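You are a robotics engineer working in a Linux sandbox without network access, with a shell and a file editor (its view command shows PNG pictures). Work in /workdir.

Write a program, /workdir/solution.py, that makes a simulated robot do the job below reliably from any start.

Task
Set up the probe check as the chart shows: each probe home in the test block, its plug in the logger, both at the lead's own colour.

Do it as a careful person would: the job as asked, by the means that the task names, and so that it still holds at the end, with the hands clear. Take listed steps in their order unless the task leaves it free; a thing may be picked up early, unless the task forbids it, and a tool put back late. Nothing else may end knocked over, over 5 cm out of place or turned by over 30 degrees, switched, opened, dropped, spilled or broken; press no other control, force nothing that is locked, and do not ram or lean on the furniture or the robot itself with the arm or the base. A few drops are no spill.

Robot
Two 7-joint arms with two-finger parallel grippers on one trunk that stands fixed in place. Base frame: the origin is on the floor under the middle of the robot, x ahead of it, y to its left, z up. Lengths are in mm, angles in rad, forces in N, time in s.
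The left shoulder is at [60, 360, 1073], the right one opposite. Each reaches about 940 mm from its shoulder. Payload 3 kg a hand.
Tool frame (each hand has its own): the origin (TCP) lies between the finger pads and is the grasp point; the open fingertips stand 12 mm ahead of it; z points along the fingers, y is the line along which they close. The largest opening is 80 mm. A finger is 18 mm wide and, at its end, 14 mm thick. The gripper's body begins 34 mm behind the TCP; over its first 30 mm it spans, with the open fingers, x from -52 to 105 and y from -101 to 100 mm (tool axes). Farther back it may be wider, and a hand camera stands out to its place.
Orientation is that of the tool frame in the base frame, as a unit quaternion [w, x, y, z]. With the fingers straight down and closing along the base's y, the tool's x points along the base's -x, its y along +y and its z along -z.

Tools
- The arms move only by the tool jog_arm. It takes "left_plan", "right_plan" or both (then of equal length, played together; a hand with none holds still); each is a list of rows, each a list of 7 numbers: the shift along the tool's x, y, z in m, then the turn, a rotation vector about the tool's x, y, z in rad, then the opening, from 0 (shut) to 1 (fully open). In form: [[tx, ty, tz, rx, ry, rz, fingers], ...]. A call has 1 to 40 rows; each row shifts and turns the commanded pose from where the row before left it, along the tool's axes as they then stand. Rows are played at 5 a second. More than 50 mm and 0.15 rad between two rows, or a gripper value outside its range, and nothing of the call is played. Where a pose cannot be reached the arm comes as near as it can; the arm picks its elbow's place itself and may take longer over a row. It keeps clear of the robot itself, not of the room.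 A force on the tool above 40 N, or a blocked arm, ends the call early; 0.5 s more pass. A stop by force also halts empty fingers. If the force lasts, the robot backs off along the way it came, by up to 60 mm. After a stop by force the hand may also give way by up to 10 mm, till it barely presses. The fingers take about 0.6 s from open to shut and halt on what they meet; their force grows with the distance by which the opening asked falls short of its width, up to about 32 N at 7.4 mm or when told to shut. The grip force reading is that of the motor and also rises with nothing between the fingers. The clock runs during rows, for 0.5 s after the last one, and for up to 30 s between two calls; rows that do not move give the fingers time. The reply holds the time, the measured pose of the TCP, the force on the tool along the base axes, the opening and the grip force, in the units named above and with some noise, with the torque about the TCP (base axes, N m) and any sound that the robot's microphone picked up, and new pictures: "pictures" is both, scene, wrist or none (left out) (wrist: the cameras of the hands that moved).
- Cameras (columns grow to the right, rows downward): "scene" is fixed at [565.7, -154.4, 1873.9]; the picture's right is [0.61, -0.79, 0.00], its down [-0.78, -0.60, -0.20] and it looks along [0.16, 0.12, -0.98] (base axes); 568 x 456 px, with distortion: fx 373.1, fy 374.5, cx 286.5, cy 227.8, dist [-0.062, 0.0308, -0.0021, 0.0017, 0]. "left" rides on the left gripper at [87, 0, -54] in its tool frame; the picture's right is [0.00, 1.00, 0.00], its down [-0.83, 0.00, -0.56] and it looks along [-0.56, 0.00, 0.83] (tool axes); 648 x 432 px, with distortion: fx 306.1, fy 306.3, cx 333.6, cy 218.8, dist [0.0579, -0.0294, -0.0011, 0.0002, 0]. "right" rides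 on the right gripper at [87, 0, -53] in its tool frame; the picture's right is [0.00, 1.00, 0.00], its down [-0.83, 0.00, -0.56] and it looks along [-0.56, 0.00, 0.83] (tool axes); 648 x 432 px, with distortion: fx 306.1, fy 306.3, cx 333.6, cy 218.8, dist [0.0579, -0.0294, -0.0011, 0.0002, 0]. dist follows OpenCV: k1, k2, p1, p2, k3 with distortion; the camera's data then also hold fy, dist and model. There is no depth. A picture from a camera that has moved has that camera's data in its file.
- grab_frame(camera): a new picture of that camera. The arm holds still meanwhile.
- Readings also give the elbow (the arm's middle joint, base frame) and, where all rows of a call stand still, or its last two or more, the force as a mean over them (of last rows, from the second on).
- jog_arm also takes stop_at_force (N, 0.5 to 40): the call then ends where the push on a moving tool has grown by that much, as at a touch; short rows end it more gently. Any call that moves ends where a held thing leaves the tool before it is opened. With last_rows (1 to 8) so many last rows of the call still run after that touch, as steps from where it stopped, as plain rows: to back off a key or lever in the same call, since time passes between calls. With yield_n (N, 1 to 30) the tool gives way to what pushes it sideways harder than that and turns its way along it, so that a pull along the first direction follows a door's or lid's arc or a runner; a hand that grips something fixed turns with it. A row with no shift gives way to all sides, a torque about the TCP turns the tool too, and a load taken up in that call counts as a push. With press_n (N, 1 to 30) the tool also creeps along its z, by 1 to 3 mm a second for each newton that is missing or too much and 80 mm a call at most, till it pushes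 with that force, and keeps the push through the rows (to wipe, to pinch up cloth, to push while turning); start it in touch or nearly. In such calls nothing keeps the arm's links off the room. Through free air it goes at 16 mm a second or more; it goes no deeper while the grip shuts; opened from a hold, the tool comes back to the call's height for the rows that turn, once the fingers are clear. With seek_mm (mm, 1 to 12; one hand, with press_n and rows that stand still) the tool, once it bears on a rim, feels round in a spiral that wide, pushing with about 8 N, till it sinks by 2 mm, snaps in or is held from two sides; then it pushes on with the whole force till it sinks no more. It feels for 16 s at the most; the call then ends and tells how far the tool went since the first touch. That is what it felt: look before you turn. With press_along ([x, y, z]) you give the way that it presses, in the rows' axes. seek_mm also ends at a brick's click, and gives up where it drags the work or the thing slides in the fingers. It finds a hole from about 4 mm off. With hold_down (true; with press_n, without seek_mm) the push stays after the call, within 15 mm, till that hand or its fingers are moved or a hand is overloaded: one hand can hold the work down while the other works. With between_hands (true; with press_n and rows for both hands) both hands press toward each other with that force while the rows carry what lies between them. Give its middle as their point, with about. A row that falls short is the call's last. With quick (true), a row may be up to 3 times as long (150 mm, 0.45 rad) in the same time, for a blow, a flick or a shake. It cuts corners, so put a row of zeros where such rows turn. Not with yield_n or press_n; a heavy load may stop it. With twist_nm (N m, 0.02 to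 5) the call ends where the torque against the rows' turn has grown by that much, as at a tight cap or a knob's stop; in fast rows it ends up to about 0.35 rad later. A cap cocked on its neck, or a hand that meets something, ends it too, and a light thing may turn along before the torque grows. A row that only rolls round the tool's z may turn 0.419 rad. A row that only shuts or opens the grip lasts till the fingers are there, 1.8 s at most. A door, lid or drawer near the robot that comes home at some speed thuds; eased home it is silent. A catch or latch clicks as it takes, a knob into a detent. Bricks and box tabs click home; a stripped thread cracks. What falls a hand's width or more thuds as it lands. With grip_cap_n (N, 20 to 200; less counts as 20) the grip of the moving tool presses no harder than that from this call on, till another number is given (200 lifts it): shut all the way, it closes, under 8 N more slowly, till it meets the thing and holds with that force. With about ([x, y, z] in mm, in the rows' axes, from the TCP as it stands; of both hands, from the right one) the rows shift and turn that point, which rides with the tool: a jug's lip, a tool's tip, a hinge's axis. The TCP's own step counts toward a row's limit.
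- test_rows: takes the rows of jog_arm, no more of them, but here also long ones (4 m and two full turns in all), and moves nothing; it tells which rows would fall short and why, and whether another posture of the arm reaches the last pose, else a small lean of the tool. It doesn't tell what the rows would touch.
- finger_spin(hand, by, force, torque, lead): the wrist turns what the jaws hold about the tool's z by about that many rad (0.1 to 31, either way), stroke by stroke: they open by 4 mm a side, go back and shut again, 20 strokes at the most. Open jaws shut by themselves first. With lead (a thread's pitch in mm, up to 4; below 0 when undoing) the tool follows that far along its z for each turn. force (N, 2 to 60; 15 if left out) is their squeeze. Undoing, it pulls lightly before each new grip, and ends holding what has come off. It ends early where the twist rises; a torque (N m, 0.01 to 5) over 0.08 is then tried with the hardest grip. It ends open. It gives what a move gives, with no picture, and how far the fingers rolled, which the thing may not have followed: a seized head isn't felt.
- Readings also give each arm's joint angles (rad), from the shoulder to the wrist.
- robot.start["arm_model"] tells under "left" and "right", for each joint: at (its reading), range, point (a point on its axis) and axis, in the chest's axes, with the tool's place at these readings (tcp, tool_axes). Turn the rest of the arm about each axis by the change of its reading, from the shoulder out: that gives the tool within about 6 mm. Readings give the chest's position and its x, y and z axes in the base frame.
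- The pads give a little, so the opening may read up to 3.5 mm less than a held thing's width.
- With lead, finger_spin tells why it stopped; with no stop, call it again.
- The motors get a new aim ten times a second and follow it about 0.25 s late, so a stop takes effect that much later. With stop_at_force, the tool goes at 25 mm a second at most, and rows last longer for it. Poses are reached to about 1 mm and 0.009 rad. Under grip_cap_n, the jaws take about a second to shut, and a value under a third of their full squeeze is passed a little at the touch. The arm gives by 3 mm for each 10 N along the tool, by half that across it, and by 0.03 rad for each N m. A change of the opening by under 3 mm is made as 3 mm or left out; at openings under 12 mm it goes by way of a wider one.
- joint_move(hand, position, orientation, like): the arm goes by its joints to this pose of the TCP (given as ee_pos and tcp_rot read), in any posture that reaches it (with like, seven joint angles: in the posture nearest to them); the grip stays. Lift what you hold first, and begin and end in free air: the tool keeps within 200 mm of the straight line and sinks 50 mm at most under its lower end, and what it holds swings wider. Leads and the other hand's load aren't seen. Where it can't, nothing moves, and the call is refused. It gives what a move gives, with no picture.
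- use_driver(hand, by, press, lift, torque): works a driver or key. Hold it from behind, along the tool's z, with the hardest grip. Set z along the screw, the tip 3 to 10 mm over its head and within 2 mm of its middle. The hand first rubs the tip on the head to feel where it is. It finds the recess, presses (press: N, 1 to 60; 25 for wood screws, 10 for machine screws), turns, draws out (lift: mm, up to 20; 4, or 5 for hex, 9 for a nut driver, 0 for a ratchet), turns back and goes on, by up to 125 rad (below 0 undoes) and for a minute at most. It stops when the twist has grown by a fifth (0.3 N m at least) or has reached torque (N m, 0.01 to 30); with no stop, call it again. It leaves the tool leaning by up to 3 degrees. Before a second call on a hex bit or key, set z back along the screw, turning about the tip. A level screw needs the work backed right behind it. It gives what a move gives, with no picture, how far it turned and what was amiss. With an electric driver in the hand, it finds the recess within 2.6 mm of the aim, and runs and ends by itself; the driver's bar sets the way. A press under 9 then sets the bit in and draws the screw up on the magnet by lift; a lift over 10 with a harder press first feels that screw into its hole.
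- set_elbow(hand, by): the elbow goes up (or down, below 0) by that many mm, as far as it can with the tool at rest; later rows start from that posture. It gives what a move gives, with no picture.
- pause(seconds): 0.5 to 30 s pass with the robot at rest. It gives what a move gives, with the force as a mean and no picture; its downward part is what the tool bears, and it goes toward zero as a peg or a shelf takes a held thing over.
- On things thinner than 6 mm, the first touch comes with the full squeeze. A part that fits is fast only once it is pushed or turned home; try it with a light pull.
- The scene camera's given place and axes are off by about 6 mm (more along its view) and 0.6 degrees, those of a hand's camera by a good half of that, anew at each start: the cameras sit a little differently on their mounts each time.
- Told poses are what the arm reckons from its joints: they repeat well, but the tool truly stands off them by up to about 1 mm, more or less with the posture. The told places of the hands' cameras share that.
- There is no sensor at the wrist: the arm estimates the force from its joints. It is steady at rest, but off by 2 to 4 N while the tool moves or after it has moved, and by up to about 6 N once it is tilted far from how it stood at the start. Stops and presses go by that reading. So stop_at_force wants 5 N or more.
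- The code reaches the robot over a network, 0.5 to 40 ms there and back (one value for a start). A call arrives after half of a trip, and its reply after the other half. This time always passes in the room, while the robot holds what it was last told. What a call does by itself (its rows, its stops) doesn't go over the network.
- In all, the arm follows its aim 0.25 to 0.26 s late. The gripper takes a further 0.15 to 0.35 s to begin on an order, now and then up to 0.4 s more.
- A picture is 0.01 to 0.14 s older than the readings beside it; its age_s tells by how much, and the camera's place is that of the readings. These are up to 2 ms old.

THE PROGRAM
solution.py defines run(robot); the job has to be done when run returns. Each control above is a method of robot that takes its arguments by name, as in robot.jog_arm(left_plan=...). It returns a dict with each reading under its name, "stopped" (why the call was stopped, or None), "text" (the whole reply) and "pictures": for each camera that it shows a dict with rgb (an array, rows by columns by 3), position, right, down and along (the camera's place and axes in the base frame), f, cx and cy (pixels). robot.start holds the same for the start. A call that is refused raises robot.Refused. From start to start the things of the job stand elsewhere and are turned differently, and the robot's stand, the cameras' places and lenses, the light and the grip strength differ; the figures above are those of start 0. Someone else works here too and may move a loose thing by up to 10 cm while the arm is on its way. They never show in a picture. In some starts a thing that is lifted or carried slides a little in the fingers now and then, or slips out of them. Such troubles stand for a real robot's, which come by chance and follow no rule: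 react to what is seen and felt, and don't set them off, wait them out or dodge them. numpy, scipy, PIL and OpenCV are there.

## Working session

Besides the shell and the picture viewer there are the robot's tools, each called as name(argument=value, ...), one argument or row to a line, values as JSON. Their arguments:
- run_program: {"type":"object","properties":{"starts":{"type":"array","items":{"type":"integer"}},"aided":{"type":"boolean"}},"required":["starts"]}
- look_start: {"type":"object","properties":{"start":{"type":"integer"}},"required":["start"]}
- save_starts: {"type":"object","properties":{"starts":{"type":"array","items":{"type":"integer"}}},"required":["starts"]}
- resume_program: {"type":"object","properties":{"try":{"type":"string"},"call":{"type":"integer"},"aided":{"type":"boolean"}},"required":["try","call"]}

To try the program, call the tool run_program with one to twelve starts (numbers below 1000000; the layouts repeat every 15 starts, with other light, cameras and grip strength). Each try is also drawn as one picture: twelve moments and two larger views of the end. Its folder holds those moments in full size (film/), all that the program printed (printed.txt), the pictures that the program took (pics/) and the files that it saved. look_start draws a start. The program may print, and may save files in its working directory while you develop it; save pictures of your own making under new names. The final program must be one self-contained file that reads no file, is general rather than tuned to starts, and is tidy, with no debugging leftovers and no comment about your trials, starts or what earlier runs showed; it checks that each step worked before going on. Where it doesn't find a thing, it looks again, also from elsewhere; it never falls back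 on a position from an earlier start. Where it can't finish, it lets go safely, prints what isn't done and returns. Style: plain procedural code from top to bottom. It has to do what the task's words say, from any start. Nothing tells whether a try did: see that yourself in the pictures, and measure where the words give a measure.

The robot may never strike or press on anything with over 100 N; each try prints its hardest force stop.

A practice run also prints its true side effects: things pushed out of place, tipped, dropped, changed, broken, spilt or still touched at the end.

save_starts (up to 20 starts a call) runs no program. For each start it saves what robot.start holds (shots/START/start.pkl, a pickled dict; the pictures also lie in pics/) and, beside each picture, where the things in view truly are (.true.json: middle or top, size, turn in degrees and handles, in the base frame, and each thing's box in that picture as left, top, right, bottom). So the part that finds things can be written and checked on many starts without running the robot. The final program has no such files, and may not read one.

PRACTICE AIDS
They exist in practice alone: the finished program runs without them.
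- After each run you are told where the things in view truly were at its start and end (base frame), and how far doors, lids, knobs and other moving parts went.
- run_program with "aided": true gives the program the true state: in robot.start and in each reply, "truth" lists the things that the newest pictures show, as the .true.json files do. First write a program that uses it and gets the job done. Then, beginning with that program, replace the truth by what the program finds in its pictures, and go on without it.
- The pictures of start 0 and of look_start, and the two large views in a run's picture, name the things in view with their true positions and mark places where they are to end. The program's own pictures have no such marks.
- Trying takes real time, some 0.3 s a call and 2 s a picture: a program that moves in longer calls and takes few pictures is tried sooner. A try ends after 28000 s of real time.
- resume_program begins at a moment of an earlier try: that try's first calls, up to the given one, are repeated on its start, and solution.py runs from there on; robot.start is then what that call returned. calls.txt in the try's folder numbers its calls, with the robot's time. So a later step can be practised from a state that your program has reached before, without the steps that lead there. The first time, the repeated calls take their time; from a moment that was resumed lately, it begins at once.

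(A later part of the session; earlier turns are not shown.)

View /workdir/runs/030_start102/film.png

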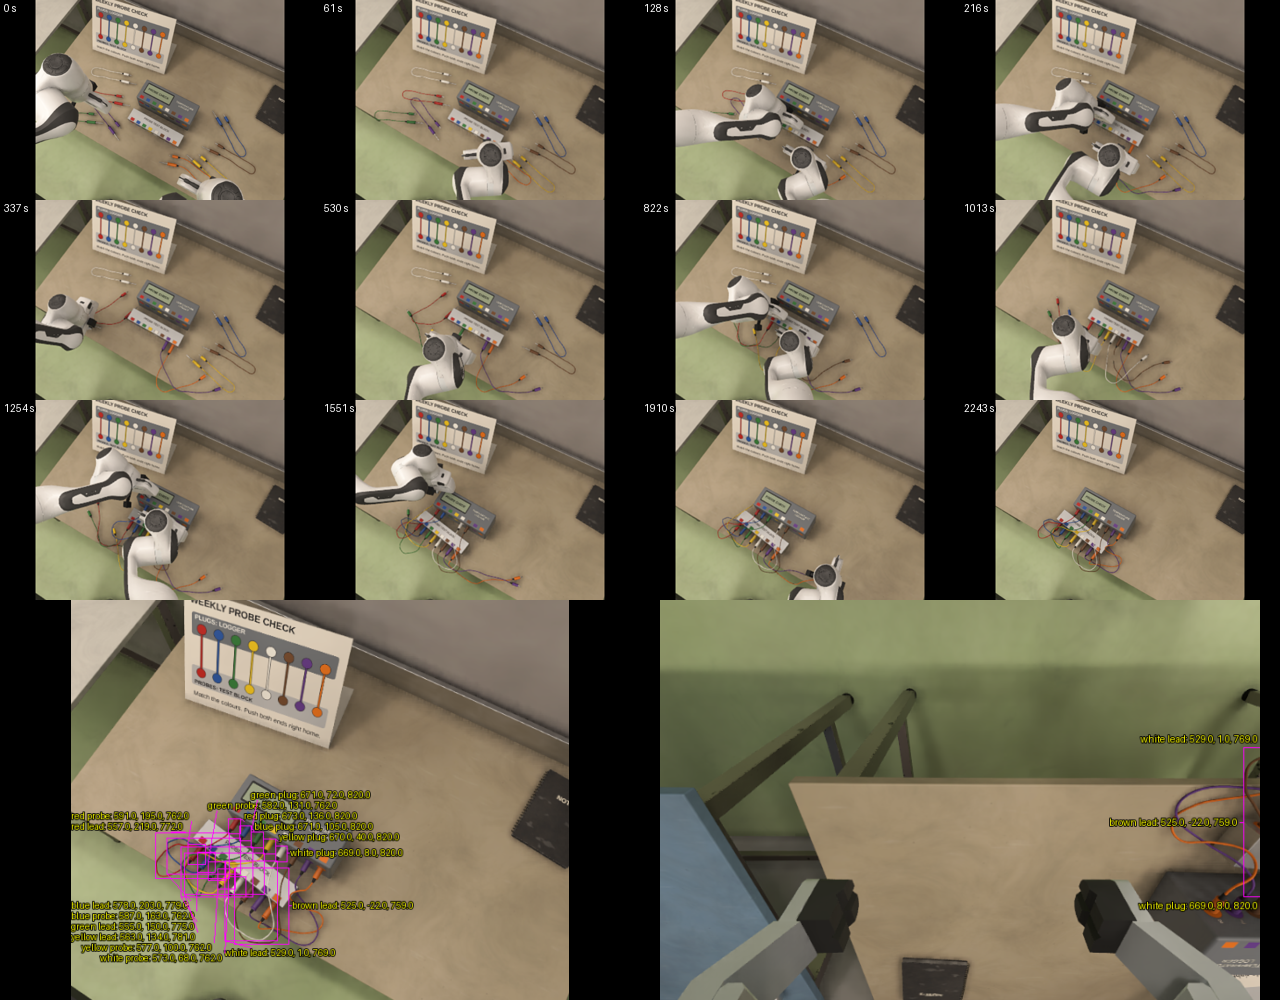

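```bash
cd /workdir; ls runs/030_start102 runs/030_start102/film; ls runs/030_start102/pics | wc -l; head -c 600 runs/030_start102/calls.txt; echo; sed -n 100,104p runs/030_start102/calls.txt | cut -c1-400; grep -c -i "stop" runs/030_start102/calls.txt; cat runs/030_start102/printed.txt; ls runs/030_start102/pics | head -5
```

```text
runs/030_start102:
calls.txt
film
film.png
pics
printed.txt
solution.py

runs/030_start102/film:
00_0s.png
01_61s.png
02_128s.png
03_216s.png
04_337s.png
05_530s.png
06_822s.png
07_1013s.png
08_1254s.png
09_1551s.png
10_1910s.png
11_2243s.png
504
1 1.6 s jog_arm
2 3.7 s jog_arm
3 10.3 s jog_arm
4 12.4 s jog_arm
5 16.5 s jog_arm
6 20.4 s jog_arm
7 23.6 s jog_arm
8 27.0 s jog_arm
9 29.9 s jog_arm
10 40.7 s jog_arm
11 47.7 s jog_arm
12 51.0 s jog_arm
13 53.4 s jog_arm
14 55.7 s jog_arm
15 58.3 s jog_arm
16 61.2 s jog_arm
17 64.4 s jog_arm
18 67.6 s jog_arm
19 72.8 s jog_arm
20 77.6 s jog_arm
21 86.9 s jog_arm
22 90.3 s jog_arm
23 91.7 s jog_arm
24 93.3 s jog_arm
25 94.9 s jog_arm
26 97.0 s jog_arm
27 103.8 s jog_arm
28 107.2 s jog_arm
29 110.9 s jog_arm
30 114.0 s jog_arm
31 115.9 s jog_arm
32 121.9 s jog_arm
33 123.7 s jog_arm
34 125.6 s
100 286.1 s jog_arm
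101 288.0 s jog_arm
102 290.1 s jog_arm
103 291.6 s jog_arm
104 292.9 s jog_arm
0
All probes and plugs are home.
000_left.json
000_left.png
000_right.json
000_right.png
000_scene.json
```

```bash
cd /workdir; md5sum solution.py dev/final_a.py; ls runs/030_start102; head -c 3000 runs/030_start102/printed.txt; echo; sed -n 1,20p runs/030_start102/calls.txt; wc -l solution.py
```

```text
36b95541018f09129ca92423c7dd3acb  solution.py
36b95541018f09129ca92423c7dd3acb  dev/final_a.py
calls.txt
film
film.png
pics
printed.txt
solution.py
All probes and plugs are home.

1 1.6 s jog_arm
2 3.7 s jog_arm
3 10.3 s jog_arm
4 12.4 s jog_arm
5 16.5 s jog_arm
6 20.4 s jog_arm
7 23.6 s jog_arm
8 27.0 s jog_arm
9 29.9 s jog_arm
10 40.7 s jog_arm
11 47.7 s jog_arm
12 51.0 s jog_arm
13 53.4 s jog_arm
14 55.7 s jog_arm
15 58.3 s jog_arm
16 61.2 s jog_arm
17 64.4 s jog_arm
18 67.6 s jog_arm
19 72.8 s jog_arm
20 77.6 s jog_arm
1488 solution.py
```

```bash
cd /workdir; cat dev/p4_seat.py
```

```text
# ---------------------------------------------------------------- laying a lead out

LAID = 35 * DEG


def hanging(hand, points, height):
    """The pose of the hand from which a lead hangs down over each point."""
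    points = np.asarray(points, float)
    yaw = bearing(hand, points)
    far = ramp(np.hypot(points[..., 0] - 60.0, points[..., 1] - 360.0 * SIDE[hand]), 550, 810)
    positions = points[..., :2] + (58 - 18 * far)[..., None] * direction(yaw)[..., :2]
    return (np.concatenate([positions, np.full_like(yaw, TABLE + height)[..., None]], -1),
            np.stack(np.broadcast_arrays(yaw, (20 + 33 * far) * DEG, 0.0), -1))


def crowdedness():
    """A cost for each place on the table: for what lies about it, and for being near the table's edge."""
    taken, ahead = world["clutter"].astype(np.float32), PLAN[..., 0] - world["rows"]["probe"][0]
    thick = cv2.morphologyEx(taken, cv2.MORPH_OPEN, np.ones((4, 4), np.uint8))
    close = cv2.dilate(ramp(cv2.blur(taken, (3, 3)), 0.2, 0.4), cv2.getStructuringElement(cv2.MORPH_ELLIPSE, (15, 15)))
    cost = 12 * cv2.GaussianBlur(close, (0, 0), 6) + 15 * cv2.GaussianBlur(taken + 3 * thick, (0, 0), 12)
    return cost + 2 * ramp(ahead, -70, -120) + 100 * (ahead < -115)


def clear_spot(cost):
    """The place on the table where this cost and the crowdedness are least."""
    cost = cost + crowdedness()
    note("spot", PLAN[np.unravel_index(cost.argmin(), cost.shape)], cost.min().round(1))  #DEBUG
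    return PLAN[np.unravel_index(cost.argmin(), cost.shape)]


def waiting_ends(kind, colour):
    """The poses of the other leads' ends of this kind that are not home yet."""
    return [pose for end, pose in world["ends"].items() if end[0] == kind and end[1] != colour and end not in world["home"]]


def plug_places(colour):
    """A cost for each place for the plug: best on its socket's side, out past the cords' loops but within its cord's reach."""
    side, row, seat = SIDE[seating_hand("probe", colour)], world["rows"]["probe"], seated_pose("probe", colour)
    x, out, away = PLAN[..., 0] - row[0], side * (PLAN[..., 1] - row[1]), np.linalg.norm(PLAN - seat[:3] + [30, 0, 0], axis=2)
    cost = 3 * ramp(out, 260, 150) + 2 * ramp(out, 400, 100) + 8 * ramp(away + 0.25 * x, 255, 325) + 2 * ramp(away, 170, 110)
    cost += 4 * ramp(x, 10, 80) * ramp(out, 270, 200) + 100 * ((out < 60) | (away > 310))
    for probe in waiting_ends("probe", colour):
        lead = probe[:3] - np.arange(0, 151, 50)[:, None] * direction(probe[3])
        beyond, aside, _ = np.moveaxis((PLAN - lead[:, None, None]) @ row_axes([0, 0, 0, LAID * side]).T, -1, 0)
        cost += 6 * np.max(ramp(np.abs(aside), 55, 30) * ramp(beyond, -20, 20) * ramp(beyond, 200, 160), 0)
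    return cost


def probe_places(colour):
    """A cost for each place for the probe: best in front of its socket."""
    x, y, _ = np.moveaxis((PLAN - socket_place("probe", colour)) @ row_axes(world["rows"]["probe"]).T, -1, 0)
    return np.abs(y) / 40 + 3 * ramp(x, -100, -65) + 100 * ((np.abs(y) > 120) | (x > -65))


def lay_out(hand, colour):
    """Hoists the lead clear of the others by its probe and lays the plug down on its socket's side."""
    (position, angles), side = tool_pose(hand), SIDE[seating_hand("probe", colour)]
    along, beyond = direction(LAID * side), np.array([9.0, 35.0 * side, 0.0])
    spot = clear_spot(plug_places(colour) + 100 * (spare_reach(hand, *hanging(hand, PLAN + beyond, 500)) < 5))
    plug = world["ends"].get(("plug", colour), position)
    start, landing = np.array([min(plug[0], 790), plug[1]]), spot + beyond
    over = [hanging(hand, [min(start[0], 660), start[1]], 500)] if hand != seating_hand("probe", colour) else []
    legs = [(22, 0, [([*position[:2], TABLE + 130], angles), ([min(position[0], 760), position[1], TABLE + 220], angles),
                     hanging(hand, start, 400), hanging(hand, start, 500)]),
            (20, 3, over + [hanging(hand, landing, 500)]),
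            (14, 0, [hanging(hand, landing, 410), hanging(hand, landing - 90 * along, 330)]),
            (20, 0, [([*(seated_pose("probe", colour)[:2] - [80, 0]), TABLE + 150], (0, 12 * DEG, 0))])]
    for step, rest, path in legs:
        if move(hand, *path, step=step, rest=rest)["stopped"] or not holds(hand):
            return False
        if FILM: film(hand)  #DEBUG
    world["ends"]["plug", colour] = np.r_[spot[:2], TABLE + ENDS["plug"]["radius"], LAID * side, 0.0]
    return True


def resting_place(hand, kind, colour, held, cost):
    """The pose of the end, and that of the hand, that lay it where the cost is low and the seating hand can take it."""
    taker, shape, cost = seating_hand(kind, colour), ENDS[kind], (cost + crowdedness())[::3, ::3].ravel()
    order = np.argsort(cost)[:600]
    centres, options = PLAN[::3, ::3].reshape(-1, 3)[order] + (shape["radius"] - 3) * UP, []
    pitch = np.clip(np.arctan(-held[1][2] / held[1][0]), 0.0, 24 * DEG)
    for turn in np.array([0, 15, -15, 35, -35, 60, -60, 90, -90]) * DEG:
        heading = turn + (world["rows"][kind][3] if kind == "probe" else LAID * SIDE[taker])
        angles = np.array([[wrist_yaw(hand, centres[0], heading + np.pi * (held[1][0] > 0)), pitch, 0.0]])
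        positions = (centres - orientation(angles[0]) @ held[0]) * [1, 1, 0] + (TABLE + 15.5) * UP
        lying = np.minimum(spare_reach(hand, positions, angles), clearance(positions, angles, [23.0]))
        again = centres + 8 * UP, np.array([[heading, 12 * DEG, 0.0]])
        taking = np.minimum(spare_reach(taker, *again) - 15, clearance(*again, [23.0]))
        pin = centres[:, None] + np.linspace(0, shape["half"] + shape["pin"], 5)[:, None] * direction(heading) + 12 * UP
        total = cost[order] + 5 * abs(turn) + 200 * ramp(lying, 9, 0) + 50 * ramp(taking, 7, 0)
        total += 50 * ramp(obstacle_distance(pin).min(1), 10, 0)
        i = total.argmin()
        options.append((total[i], np.r_[centres[i], heading, 0.0], positions[i], angles[0]))
    note("rest", min(o[0] for o in options).round(1), min(options, key=lambda option: option[0])[1])  #DEBUG
    return min(options, key=lambda option: option[0])[1:]


def put_down(hand, kind, colour, held):
    """Lays the held end on a clear place from which it can be taken for seating. Returns its pose, or None if it is lost."""
    cost = probe_places(colour) if kind == "probe" else plug_places(colour)
    above = PLAN[np.unravel_index(cost.argmin(), cost.shape)] + [10, 0, 150]
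    use(hand)
    note_clutter(look(hand, *route(hand, above, (0, 0, 0), TABLE + 130), step=20), colour)
    tag("above")  #DEBUG
    if not holds(hand):
        return None
    pose, position, angles = resting_place(hand, kind, colour, held, cost)
    move(hand, *route(hand, position + 30 * UP, angles, TABLE + 130), step=15)
    move(hand, (position, angles), step=5, rest=1, stop_at_force=8)
    move(hand, opening=23, rest=3)
    return pose


def slack(view, colour, anchor, pinch):
    """How far from the anchor a pinched piece of cord may be carried: most of the length that is seen between the two."""
    cord = cv2.dilate(sample(view["shades"][colour], project(view, PLAN)), np.ones((5, 5), np.uint8)) > 0.4
    apart = np.linalg.norm(PLAN - pinch, axis=2)
    reached, length = np.linalg.norm((PLAN - anchor)[..., :2], axis=2) < 25, 25.0
    while apart[reached].min() > 5:
        grown = reached | cord & (cv2.dilate(reached.astype(np.uint8), np.ones((3, 3), np.uint8)) > 0)
        if grown.sum() == reached.sum():
            break
        reached, length = grown, length + 2.0
    note("slack", length, apart[reached].min().round(), np.linalg.norm(pinch - anchor).round())  #DEBUG
    return max(np.linalg.norm(pinch - anchor) + 10, min(0.7 * length * (apart[reached].min() <= 5), 250))


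def tug(kind, colour):
    """Pinches the cord near an end that cannot be found or taken, and draws it out into the open."""
    end, row = likely_place(kind, colour), world["rows"]["probe"]
    anchor = next((seated_pose(k, colour)[:3] - 30 * direction(row[3]) for k in ENDS if (k, colour) in world["home"]), None)
    for x, y in (end[:2], (end[0] - 80, end[1]), (680, row[1] + 220), (680, row[1] - 220)):
        view = look_down(x, y, 230)
        pieces = [p for p in cord_pieces(view, colour, end) if anchor is None or np.linalg.norm(p[:3] - anchor) > 70]
        plans = [plan for plan in (plan_grasp("cord", colour, piece, view) for piece in pieces[:16]) if plan]
        if plans:
            break
    else:
        return
    plan = line_up("cord", colour, min(plans, key=lambda plan: plan["cost"] + np.linalg.norm(plan["grip"] - end[:3]) / 30))
    if plan is None:
        return
    hand, pinch, angles = plan["hand"], plan["grip"], plan["angles"]
    out = np.sign(pinch[1] - row[1]) * (PLAN[..., 1] - row[1])
    gain = np.linalg.norm(PLAN - end[:3], axis=2) - np.linalg.norm(pinch - end[:3])
    cost = 8 * ramp(gain, 150, 0) + np.linalg.norm(PLAN - pinch, axis=2) / 80 + 8 * ramp(out, 240, 140)
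    cost += 100 * ((spare_reach(hand, PLAN + 20 * UP, angles) < 20) | (out < 0))
    if anchor is not None:
        cost += 1e3 * (np.linalg.norm(PLAN - anchor, axis=2) > slack(view, colour, anchor, pinch))
    spot, height = clear_spot(cost), max(TABLE + 80, pinch[2] + 40)
    reach_down(hand, plan["position"] - 2 * UP, angles, plan["opening"])
    if 0.8 < move(hand, (tool_pose(hand)[0] + 0.8 * UP, angles), opening=0, rest=4)[hand + "_opening"] < 7:
        start = plan["position"] - 25 * orientation(angles)[:, 2]
        move(hand, (start, angles), ([*start[:2], height], angles), ([*spot[:2], height], angles), (spot + 20 * UP, angles),
             step=5, stop_at_force=7)
        look(hand); tag("tugged")  #DEBUG
        world["ends"][kind, colour] = np.r_[(spot + end[:3]) / 2, 0.0, 0.0]
    move(hand, opening=20, rest=3)
    lift_off(hand)


# ---------------------------------------------------------------- pushing an end home

def bear_down(hand, kind):
    """Presses down with the hand, and a little against the way that the ends are pushed in. Returns whether it bears."""
    world["holder"] = hand
    way = unit(-UP - 0.25 * row_axes(world["rows"][kind])[0]) @ orientation(tool_pose(hand)[1])
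    return move(hand, rest=7, press_n=26, press_along=way.tolist(), hold_down=True)[hand + "_wrist_force"][2] > 15


def keep_down(kind):
    """Lets the steadying hand press again if an overload has made it let up."""
    if world["holder"] and felt(world["holder"], kind)[2] < 15:
        bear_down(world["holder"], kind)


def steady(hand, kind, colour):
    """Presses down on the block or the logger with shut fingers, leaning away from the hand at the socket."""
    side, row = SIDE[hand], world["rows"][kind]
    axes = row_axes(row)
    for apart, pitch, back in ((142, 0, 28), (150, 0, 18), (165, 0, 18), (182, 12, 18), (182, 24, 18)):
        along = min(side * (socket_place(kind, colour) - row[:3]) @ axes[1] + apart, 128)
        angles = np.array([row[3], pitch * DEG, -side * np.interp(along, [-10, 70, 128], [28, 33, 43]) * DEG])
        tips = hand_points([0.0])[0, :8] @ orientation(angles).T
        position = row[:3] + [back, side * along, UNITS[kind]["top"]] @ axes - tips[tips[:, 2] < tips[:, 2].min() + 1].mean(0)
        if clearance((position + 10 * UP)[None], angles[None], [0.0])[0] > 7 and spare_reach(hand, position, angles) > 12:
            break
    note("steady", position, apart, pitch, back, spare_reach(hand, position, angles))  #DEBUG
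    world["parked"][hand], away = False, -orientation(angles)[:, 2]
    move(hand, *route(hand, position + 80 * away, angles), (position + 10 * UP + 6 * side * axes[1], angles), opening=0, rest=1)
    move(hand, (position + 4 * UP, angles), (position - 6 * UP, angles), step=4, stop_at_force=7)
    return bear_down(hand, kind) and abs(tool_pose(hand)[0][2] - position[2]) < 5


def stand_back(hand):
    (position, angles), world["holder"] = tool_pose(hand), None
    move(hand, (position + 20 * UP, angles), (position + 20 * UP - 90 * orientation(angles)[:, 2], angles), step=20)


def before_socket(hand, kind, colour, held, depth, rise=0.0):
    """The hand's pose that puts the tip of the held end this deep into its socket."""
    seat, roll = seated_pose(kind, colour), seating_roll(kind, colour, held) or 0.0
    centre = seat[:3] + (depth - ENDS[kind]["pin"]) * direction(seat[3]) + (ENDS[kind]["aim"] + rise) * UP
    return holding_pose(held, centre, seat[3], roll)


def tip_offset(hand, kind, colour, held):
    """Where the held end's tip is from the mouth of its socket: in, to the left, up."""
    pose = held_pose(hand, held)
    tip = pose[:3] + (ENDS[kind]["half"] + ENDS[kind]["pin"]) * direction(pose[3], pose[4])
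    return row_axes(world["rows"][kind]) @ (tip - socket_place(kind, colour) - ENDS[kind]["aim"] * UP)


def shifted(hand, kind, shift):
    """The hand's present pose, shifted along the axes of the row of sockets."""
    position, angles = tool_pose(hand)
    return position + np.asarray(shift) @ row_axes(world["rows"][kind]), angles


def felt(hand, kind):
    return row_axes(world["rows"][kind]) @ world["reading"][hand + "_wrist_force"]


def see_row(hand, kind, *path, **options):
    """Moves the hand and sees anew where the sockets are. Returns the view."""
    view = look(hand, *path, **options)
    fit = fit_row(view, kind)
    note("row", fit and (fit[0] - world["rows"][kind], len(fit[1][0])))  #DEBUG
    if fit:
        world["rows"][kind] = fit[0]
    return dict(view, row_seen=bool(fit))


def sight(hand, kind, held, *path, **options):
    """Moves the held end and sees anew where the sockets are and how it is held. Returns the hold."""
    return check_hold(hand, kind, held, see_row(hand, kind, *path, **options)) or held


def bring(hand, kind, colour, held):
    """Carries the held end to a place above and before its socket. Returns the hold."""
    high, socket = before_socket(hand, kind, colour, held, -30, 65), socket_place("probe", colour)
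    path = route(hand, *high, TABLE + 110)
    if kind == "plug":
        path = route(hand, [socket[0] - 90, socket[1] + 40 * SIDE[hand], high[0][2] + 15], high[1], high[0][2] + 15)
    view = see_row(hand, kind, *path, high, step=22)
    tag("high")  #DEBUG
    world["located"] = view["row_seen"] or see_row(hand, kind, shifted(hand, kind, [-10, 0, 50]), step=20)["row_seen"]
    return (check_hold(hand, kind, held, view) if view["row_seen"] else None) or held


def can_seat(hand, kind, colour, held):
    return world["located"] and holds(hand) and hand == seating_hand(kind, colour) and seating_roll(kind, colour, held) is not None


def draw_back(hand, kind, colour, held):
    """Draws the held end out of its socket; lets go of it if it will not come."""
    for tries in range(4):
        depth = tip_offset(hand, kind, colour, held)[0]
        if depth < -15 + 10 * (tries > 0) or not holds(hand):
            return
        keep_down(kind)
        if move(hand, shifted(hand, kind, [-18 - depth, 0, 0]), step=5)["stopped"]:
            see_row(hand, kind)
    move(hand, opening=18.5, rest=3)


def aim_at(hand, kind, colour, held, aim):
    """Brings the held end straight and close before its socket, by sight. Returns the hold."""
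    path = [before_socket(hand, kind, colour, held, -24, rise) for rise in (25, 0)]
    path = (path if tip_offset(hand, kind, colour, held)[2] > 25 else []) + [before_socket(hand, kind, colour, held, -15)]
    close = False
    for _ in range(6):
        held = sight(hand, kind, held, *path, step=4 if close else 10)
        tag("near")  #DEBUG
        askew = np.abs(held_pose(hand, held)[3:] - [world["rows"][kind][3], 0.0]).max() / DEG
        note("offset", tip_offset(hand, kind, colour, held), askew.round(1))  #DEBUG
        if close and askew < 1.8 or not can_seat(hand, kind, colour, held):
            break
        close = askew < 0.9
        path = [shifted(hand, kind, [-8, *aim] - tip_offset(hand, kind, colour, held)) if close
                else before_socket(hand, kind, colour, held, -12)]
    return held


def enter(hand, kind, colour, held):
    """Puts the tip of the held end into its socket. Returns whether it is in, and the hold."""
    for aim in ((0, 0), (0, 0.9), (0, -0.9), (0.9, 0), (-0.9, 0)):
        draw_back(hand, kind, colour, held)
        held = aim_at(hand, kind, colour, held, aim) if holds(hand) else held
        for depth in (-5, -2):
            if not can_seat(hand, kind, colour, held):
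                return False, held
            move(hand, shifted(hand, kind, [depth, *aim] - tip_offset(hand, kind, colour, held)), rest=1)
            note("offset", tip_offset(hand, kind, colour, held))  #DEBUG
        way = ([6, *aim] - tip_offset(hand, kind, colour, held)) * [1, 0.5, 0.5]
        held = sight(hand, kind, held, shifted(hand, kind, way), step=3, stop_at_force=18)
        tag("entered")  #DEBUG
        note("entered", tip_offset(hand, kind, colour, held))  #DEBUG
        if not holds(hand) or tip_offset(hand, kind, colour, held)[0] > 2.5:
            return holds(hand), held
    return False, held


def push(hand, kind, colour, held, limit):
    """Pushes the end on up to this force, giving way sideways, while the other hand bears down. Returns whether it snapped."""
    shape, calm = ENDS[kind], felt(hand, kind) * [kind == "probe", 0.5, 0.5]
    aside = np.array([0.0, np.clip((shape["half"] + shape["pin"]) * held_pose(hand, held)[4], -2.0, 2.0)])
    nudges = [(0.0, -1.2), (0.0, 2.4), (0.9, -1.2), (-1.8, 0.0)]
    move(hand, shifted(hand, kind, [0.0, *aside]))
    for _ in range(36):
        depth, force = tip_offset(hand, kind, colour, held)[0], felt(hand, kind) - calm
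        if depth > shape["pin"] + 8 or force[0] < -limit or not holds(hand):
            break
        if depth < shape["free"] - 5.5 and force[0] < -11:
            if not nudges:
                break
            note("! catch", round(depth))  #DEBUG
            move(hand, shifted(hand, kind, [-7, 0, 0]), shifted(hand, kind, [-7, *nudges.pop(0)]), rest=1)
            continue
        keep_down(kind)
        aside = np.clip(0.12 * (force[1:] - np.clip(force[1:], -1.5, 1.5)), -0.7, 0.7)
        step = [4.5 if depth < shape["free"] - 2 else 3.0, *aside]
        if "snap" in move(hand, shifted(hand, kind, step), step=3.2, rest=1)["text"]:
            note("pushed", tip_offset(hand, kind, colour, held))  #DEBUG
            return True
    note("not snapped", tip_offset(hand, kind, colour, held))  #DEBUG
    return False


def seat(hand, kind, colour, held):
    """Pushes the held end home while the other hand steadies the unit. Returns whether it snapped, and the hold."""
    if not steady(OTHER[hand], kind, colour):
        stand_back(OTHER[hand])
        held = sight(hand, kind, held)
        steady(OTHER[hand], kind, colour)
    snapped = tip_offset(hand, kind, colour, held)[0] > ENDS[kind]["free"] + 4 and push(hand, kind, colour, held, 22)
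    for limit in (19, 22, 26):
        if snapped or not holds(hand):
            break
        entered, held = enter(hand, kind, colour, held)
        if not entered:
            break
        snapped = push(hand, kind, colour, held, limit)
        if not snapped:
            held = sight(hand, kind, held)
            tag("deep"); note("! deep", tip_offset(hand, kind, colour, held)[0].round())  #DEBUG
    if snapped:
        move(hand, opening=18.5, rest=3)
    draw_back(hand, kind, colour, held)
    stand_back(OTHER[hand])
    return snapped, held


def view_socket(kind, colour):
    """Looks at the end's socket with the hand on its side. Returns how far the end stands out and its pose, or None."""
    hand = seating_hand(kind, colour)
    for out, rise in ((15, 55), (0, 95), (8, 75)):
        if not locate_units():
            break
        use(hand)
        position, angles = before_socket(hand, kind, colour, planned_hold(0.0, 12 * DEG), ENDS[kind]["pin"] - out, rise)
        way = route(hand, position, angles) if np.linalg.norm(tool_pose(hand)[0] - position) > 50 else [(position, angles)]
        view = see_row(hand, kind, *way, opening=50)
        tag("socket")  #DEBUG
        world["located"] = view["row_seen"]
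        seen = view["row_seen"] and in_socket(view, kind, colour)
        if seen:
            return seen
    return None


def retake(kind, colour, out, pose):
    """Takes hold of an end that stands part way in its socket. Returns the hand and the hold, or None."""
    hand, behind = seating_hand(kind, colour), kind == "probe" and out > 20
    held = planned_hold(-6.5 if behind else -2.5, 12 * DEG)
    angles = np.array([pose[3], 12 * DEG + pose[4], seating_roll(kind, colour, held) or 0.0])
    position, back = pose[:3] - orientation(angles) @ held[0], -orientation(angles)[:, 2]
    move(hand, (position + 40 * back, angles), (position + 22 * back, angles), opening=21 if behind else 18.5, step=20, rest=2)
    move(hand, (position, angles), step=5, rest=1, stop_at_force=9)
    move(hand, opening=0, rest=4)
    world["held"] = held  #DEBUG
    held = check_hold(hand, kind, held, see_row(hand, kind))
    tag("retaken")  #DEBUG
    if held and can_seat(hand, kind, colour, held):
        return hand, held
    move(hand, opening=19, rest=3)
    lift_off(hand)
    return None


# ---------------------------------------------------------------- the job

def can_go_on():
    return world["located"] and world["reading"]["t"] < PATIENCE


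def deliver(hand, kind, colour, held):
    """Seats the held end, or else puts it down to be taken anew. Returns whether it snapped, and where it was put."""
    snapped, put = False, None
    if can_seat(hand, kind, colour, held):
        snapped, held = seat(hand, kind, colour, held)
    if holds(hand):
        put = put_down(hand, kind, colour, held)
    world["ends"][kind, colour] = np.r_[tool_pose(hand)[0], 0.0, 0.0] if put is None else put
    if world["grip"][hand] == 0:
        note("LOST", kind, colour)  #DEBUG
        move(hand, opening=18.5, rest=3)
    lift_off(hand)
    return snapped, put


def connect(kind, colour):
    """Finds an end, takes it and seats it, trying again where a step fails. Returns whether it is home."""
    laid = any((other, colour) in world["home"] for other in ENDS)
    pose, snapped, misses = world["ends"].get((kind, colour)), False, 0
    for _ in range(10):
        if not (locate_units() and can_go_on()):
            return False
        at_socket = (kind, colour) in world["ends"] and np.linalg.norm((world["ends"][kind, colour] - seated_pose(kind, colour))[:3]) < 42
        standing = view_socket(kind, colour) if at_socket else None
        if standing[0] < HOME if standing else snapped:
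            return True
        if standing:
            taken = retake(kind, colour, *standing)
        else:
            pose = search_end(kind, colour) if pose is None or at_socket else pose
            taken = None if pose is None else take(kind, colour, pose)
            misses = 0 if taken else misses + 1
            if misses and (misses > 1 or pose is None or plan_grasp(kind, colour, world["ends"][kind, colour]) is None):
                tug(kind, colour)
        pose, snapped = None, False
        if taken:
            hand, held = taken
            if not standing and not laid and held[1][0] < 0:
                laid = lay_out(hand, colour)
            if not standing and can_seat(hand, kind, colour, held):
                held = bring(hand, kind, colour, held)
            snapped, pose = deliver(hand, kind, colour, held)
    return snapped


def inspect():
    """Looks at all sockets once more, and strikes off the ends that are not home after all."""
    for hand in SIDE:
        for kind in UNITS:
            use(hand)
            position = world["rows"][kind][:3] + [-30, 60 * SIDE[hand], 130]
            view = see_row(hand, kind, *route(hand, position, (0, 0, 0)), opening=80)
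            tag("after")  #DEBUG
            for colour in world["order"][kind]:
                if (kind, colour) in world["home"] and seating_hand(kind, colour) == hand:
                    standing = view["row_seen"] and in_socket(view, kind, colour)
                    standing = standing if standing and standing[0] < HOME else view_socket(kind, colour)
                    if world["located"] and (not standing or standing[0] >= HOME):
                        note("! not home", kind, colour)  #DEBUG
                        world["home"].remove((kind, colour))
                        world["ends"][kind, colour] = seated_pose(kind, colour)


def get_ready():
    """Finds the block and the logger, calibrates both hands' cameras and finds the leads. Returns whether that worked."""
    if resumed(): return True  #DEBUG
    if not locate_units():
        return False
    for hand in SIDE:
        if not (calibrate(hand) or calibrate(hand)):
            return False
        survey(hand)
    return True


def next_probe(waiting):
    """The nearest of the waiting probes whose cord will not come to lie on another one."""
    row = world["rows"]["probe"]
    places = {c: row_axes(row) @ (world["ends"].get(("probe", c), np.full(3, 1e4))[:3] - row[:3]) for c in waiting}

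    def covers_another(colour):
        socket, side = row_axes(row)[1] @ (socket_place("probe", colour) - row[:3]), SIDE[seating_hand("probe", colour)]
        others = [(place[0], side * (place[1] - socket)) for other, place in places.items() if other != colour]
        return any(out > -50 and back < -15 - 0.2 * out for back, out in others)

    return min(waiting, key=lambda colour: (covers_another(colour), places[colour][0]))


def set_up():
    """All probes first; then the plugs the other way round, so that each cord comes off the top."""
    if not get_ready():
        return
    for _ in range(2):
        waiting = [colour for colour in COLOURS if ("probe", colour) not in world["home"]]
        while waiting and can_go_on():
            colour = next_probe(waiting)
            begin("probe", colour)  #DEBUG
            view = survey(seating_hand("probe", colour), colour)
            on_top = [other for other in cords_across(view, "probe", colour, likely_place("probe", colour)) if other in waiting]
            if on_top:
                colour = on_top[0]
                note("! rather", colour); world["job"] = ("probe", colour)  #DEBUG
                survey(seating_hand("probe", colour), colour)
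            waiting.remove(colour)
            if connect("probe", colour):
                world["home"].append(("probe", colour))
        begin("survey", "")  #DEBUG
        if PROBES_ONLY: return  #DEBUG
        for hand in SIDE:
            survey(hand)
        for colour in [colour for kind, colour in reversed(world["home"]) if kind == "probe"]:
            if can_go_on() and ("plug", colour) not in world["home"]:
                begin("plug", colour)  #DEBUG
                if connect("plug", colour):
                    world["home"].append(("plug", colour))
        begin("check", "")  #DEBUG
        inspect()
        if len(world["home"]) == 2 * len(COLOURS) or not can_go_on():
            return


def let_go(hand):
    """Lowers whatever the hand still holds onto the table, opens the hand and takes it aside."""
    if holds(hand):
        use(hand)
        above = world["rows"]["probe"][:3] + [-70, 230 * SIDE[hand], 0]
        move(hand, shifted(hand, "probe", [-45, 0, 0]), *route(hand, above, (0, 12 * DEG, 0)), step=15)
        move(hand, opening=30, rest=3)
    park(hand)


def run(robot):
    world.update(robot=robot, reading=robot.start, grip={hand: 1.0 for hand in SIDE}, parked={hand: False for hand in SIDE},
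                 fix={hand: np.zeros(6) for hand in SIDE}, table={}, located=False, holder=None, home=[], ends={},
                 wall=np.full(750, 1100.0), clutter=np.ones(PLAN.shape[:2]))
    try:
        set_up()
    except robot.Refused as refusal:
        print("Stopped, as a move was refused:", refusal)
    for hand in sorted(SIDE, key=holds):
        let_go(hand)
    if not world["located"]:
        print("The sockets of the test block and the logger could not be found.")
    undone = [f"{colour} {kind}" for colour in COLOURS for kind in ENDS if (kind, colour) not in world["home"]]
    print("Not home: " + ", ".join(undone) if undone else "All probes and plugs are home.")
```

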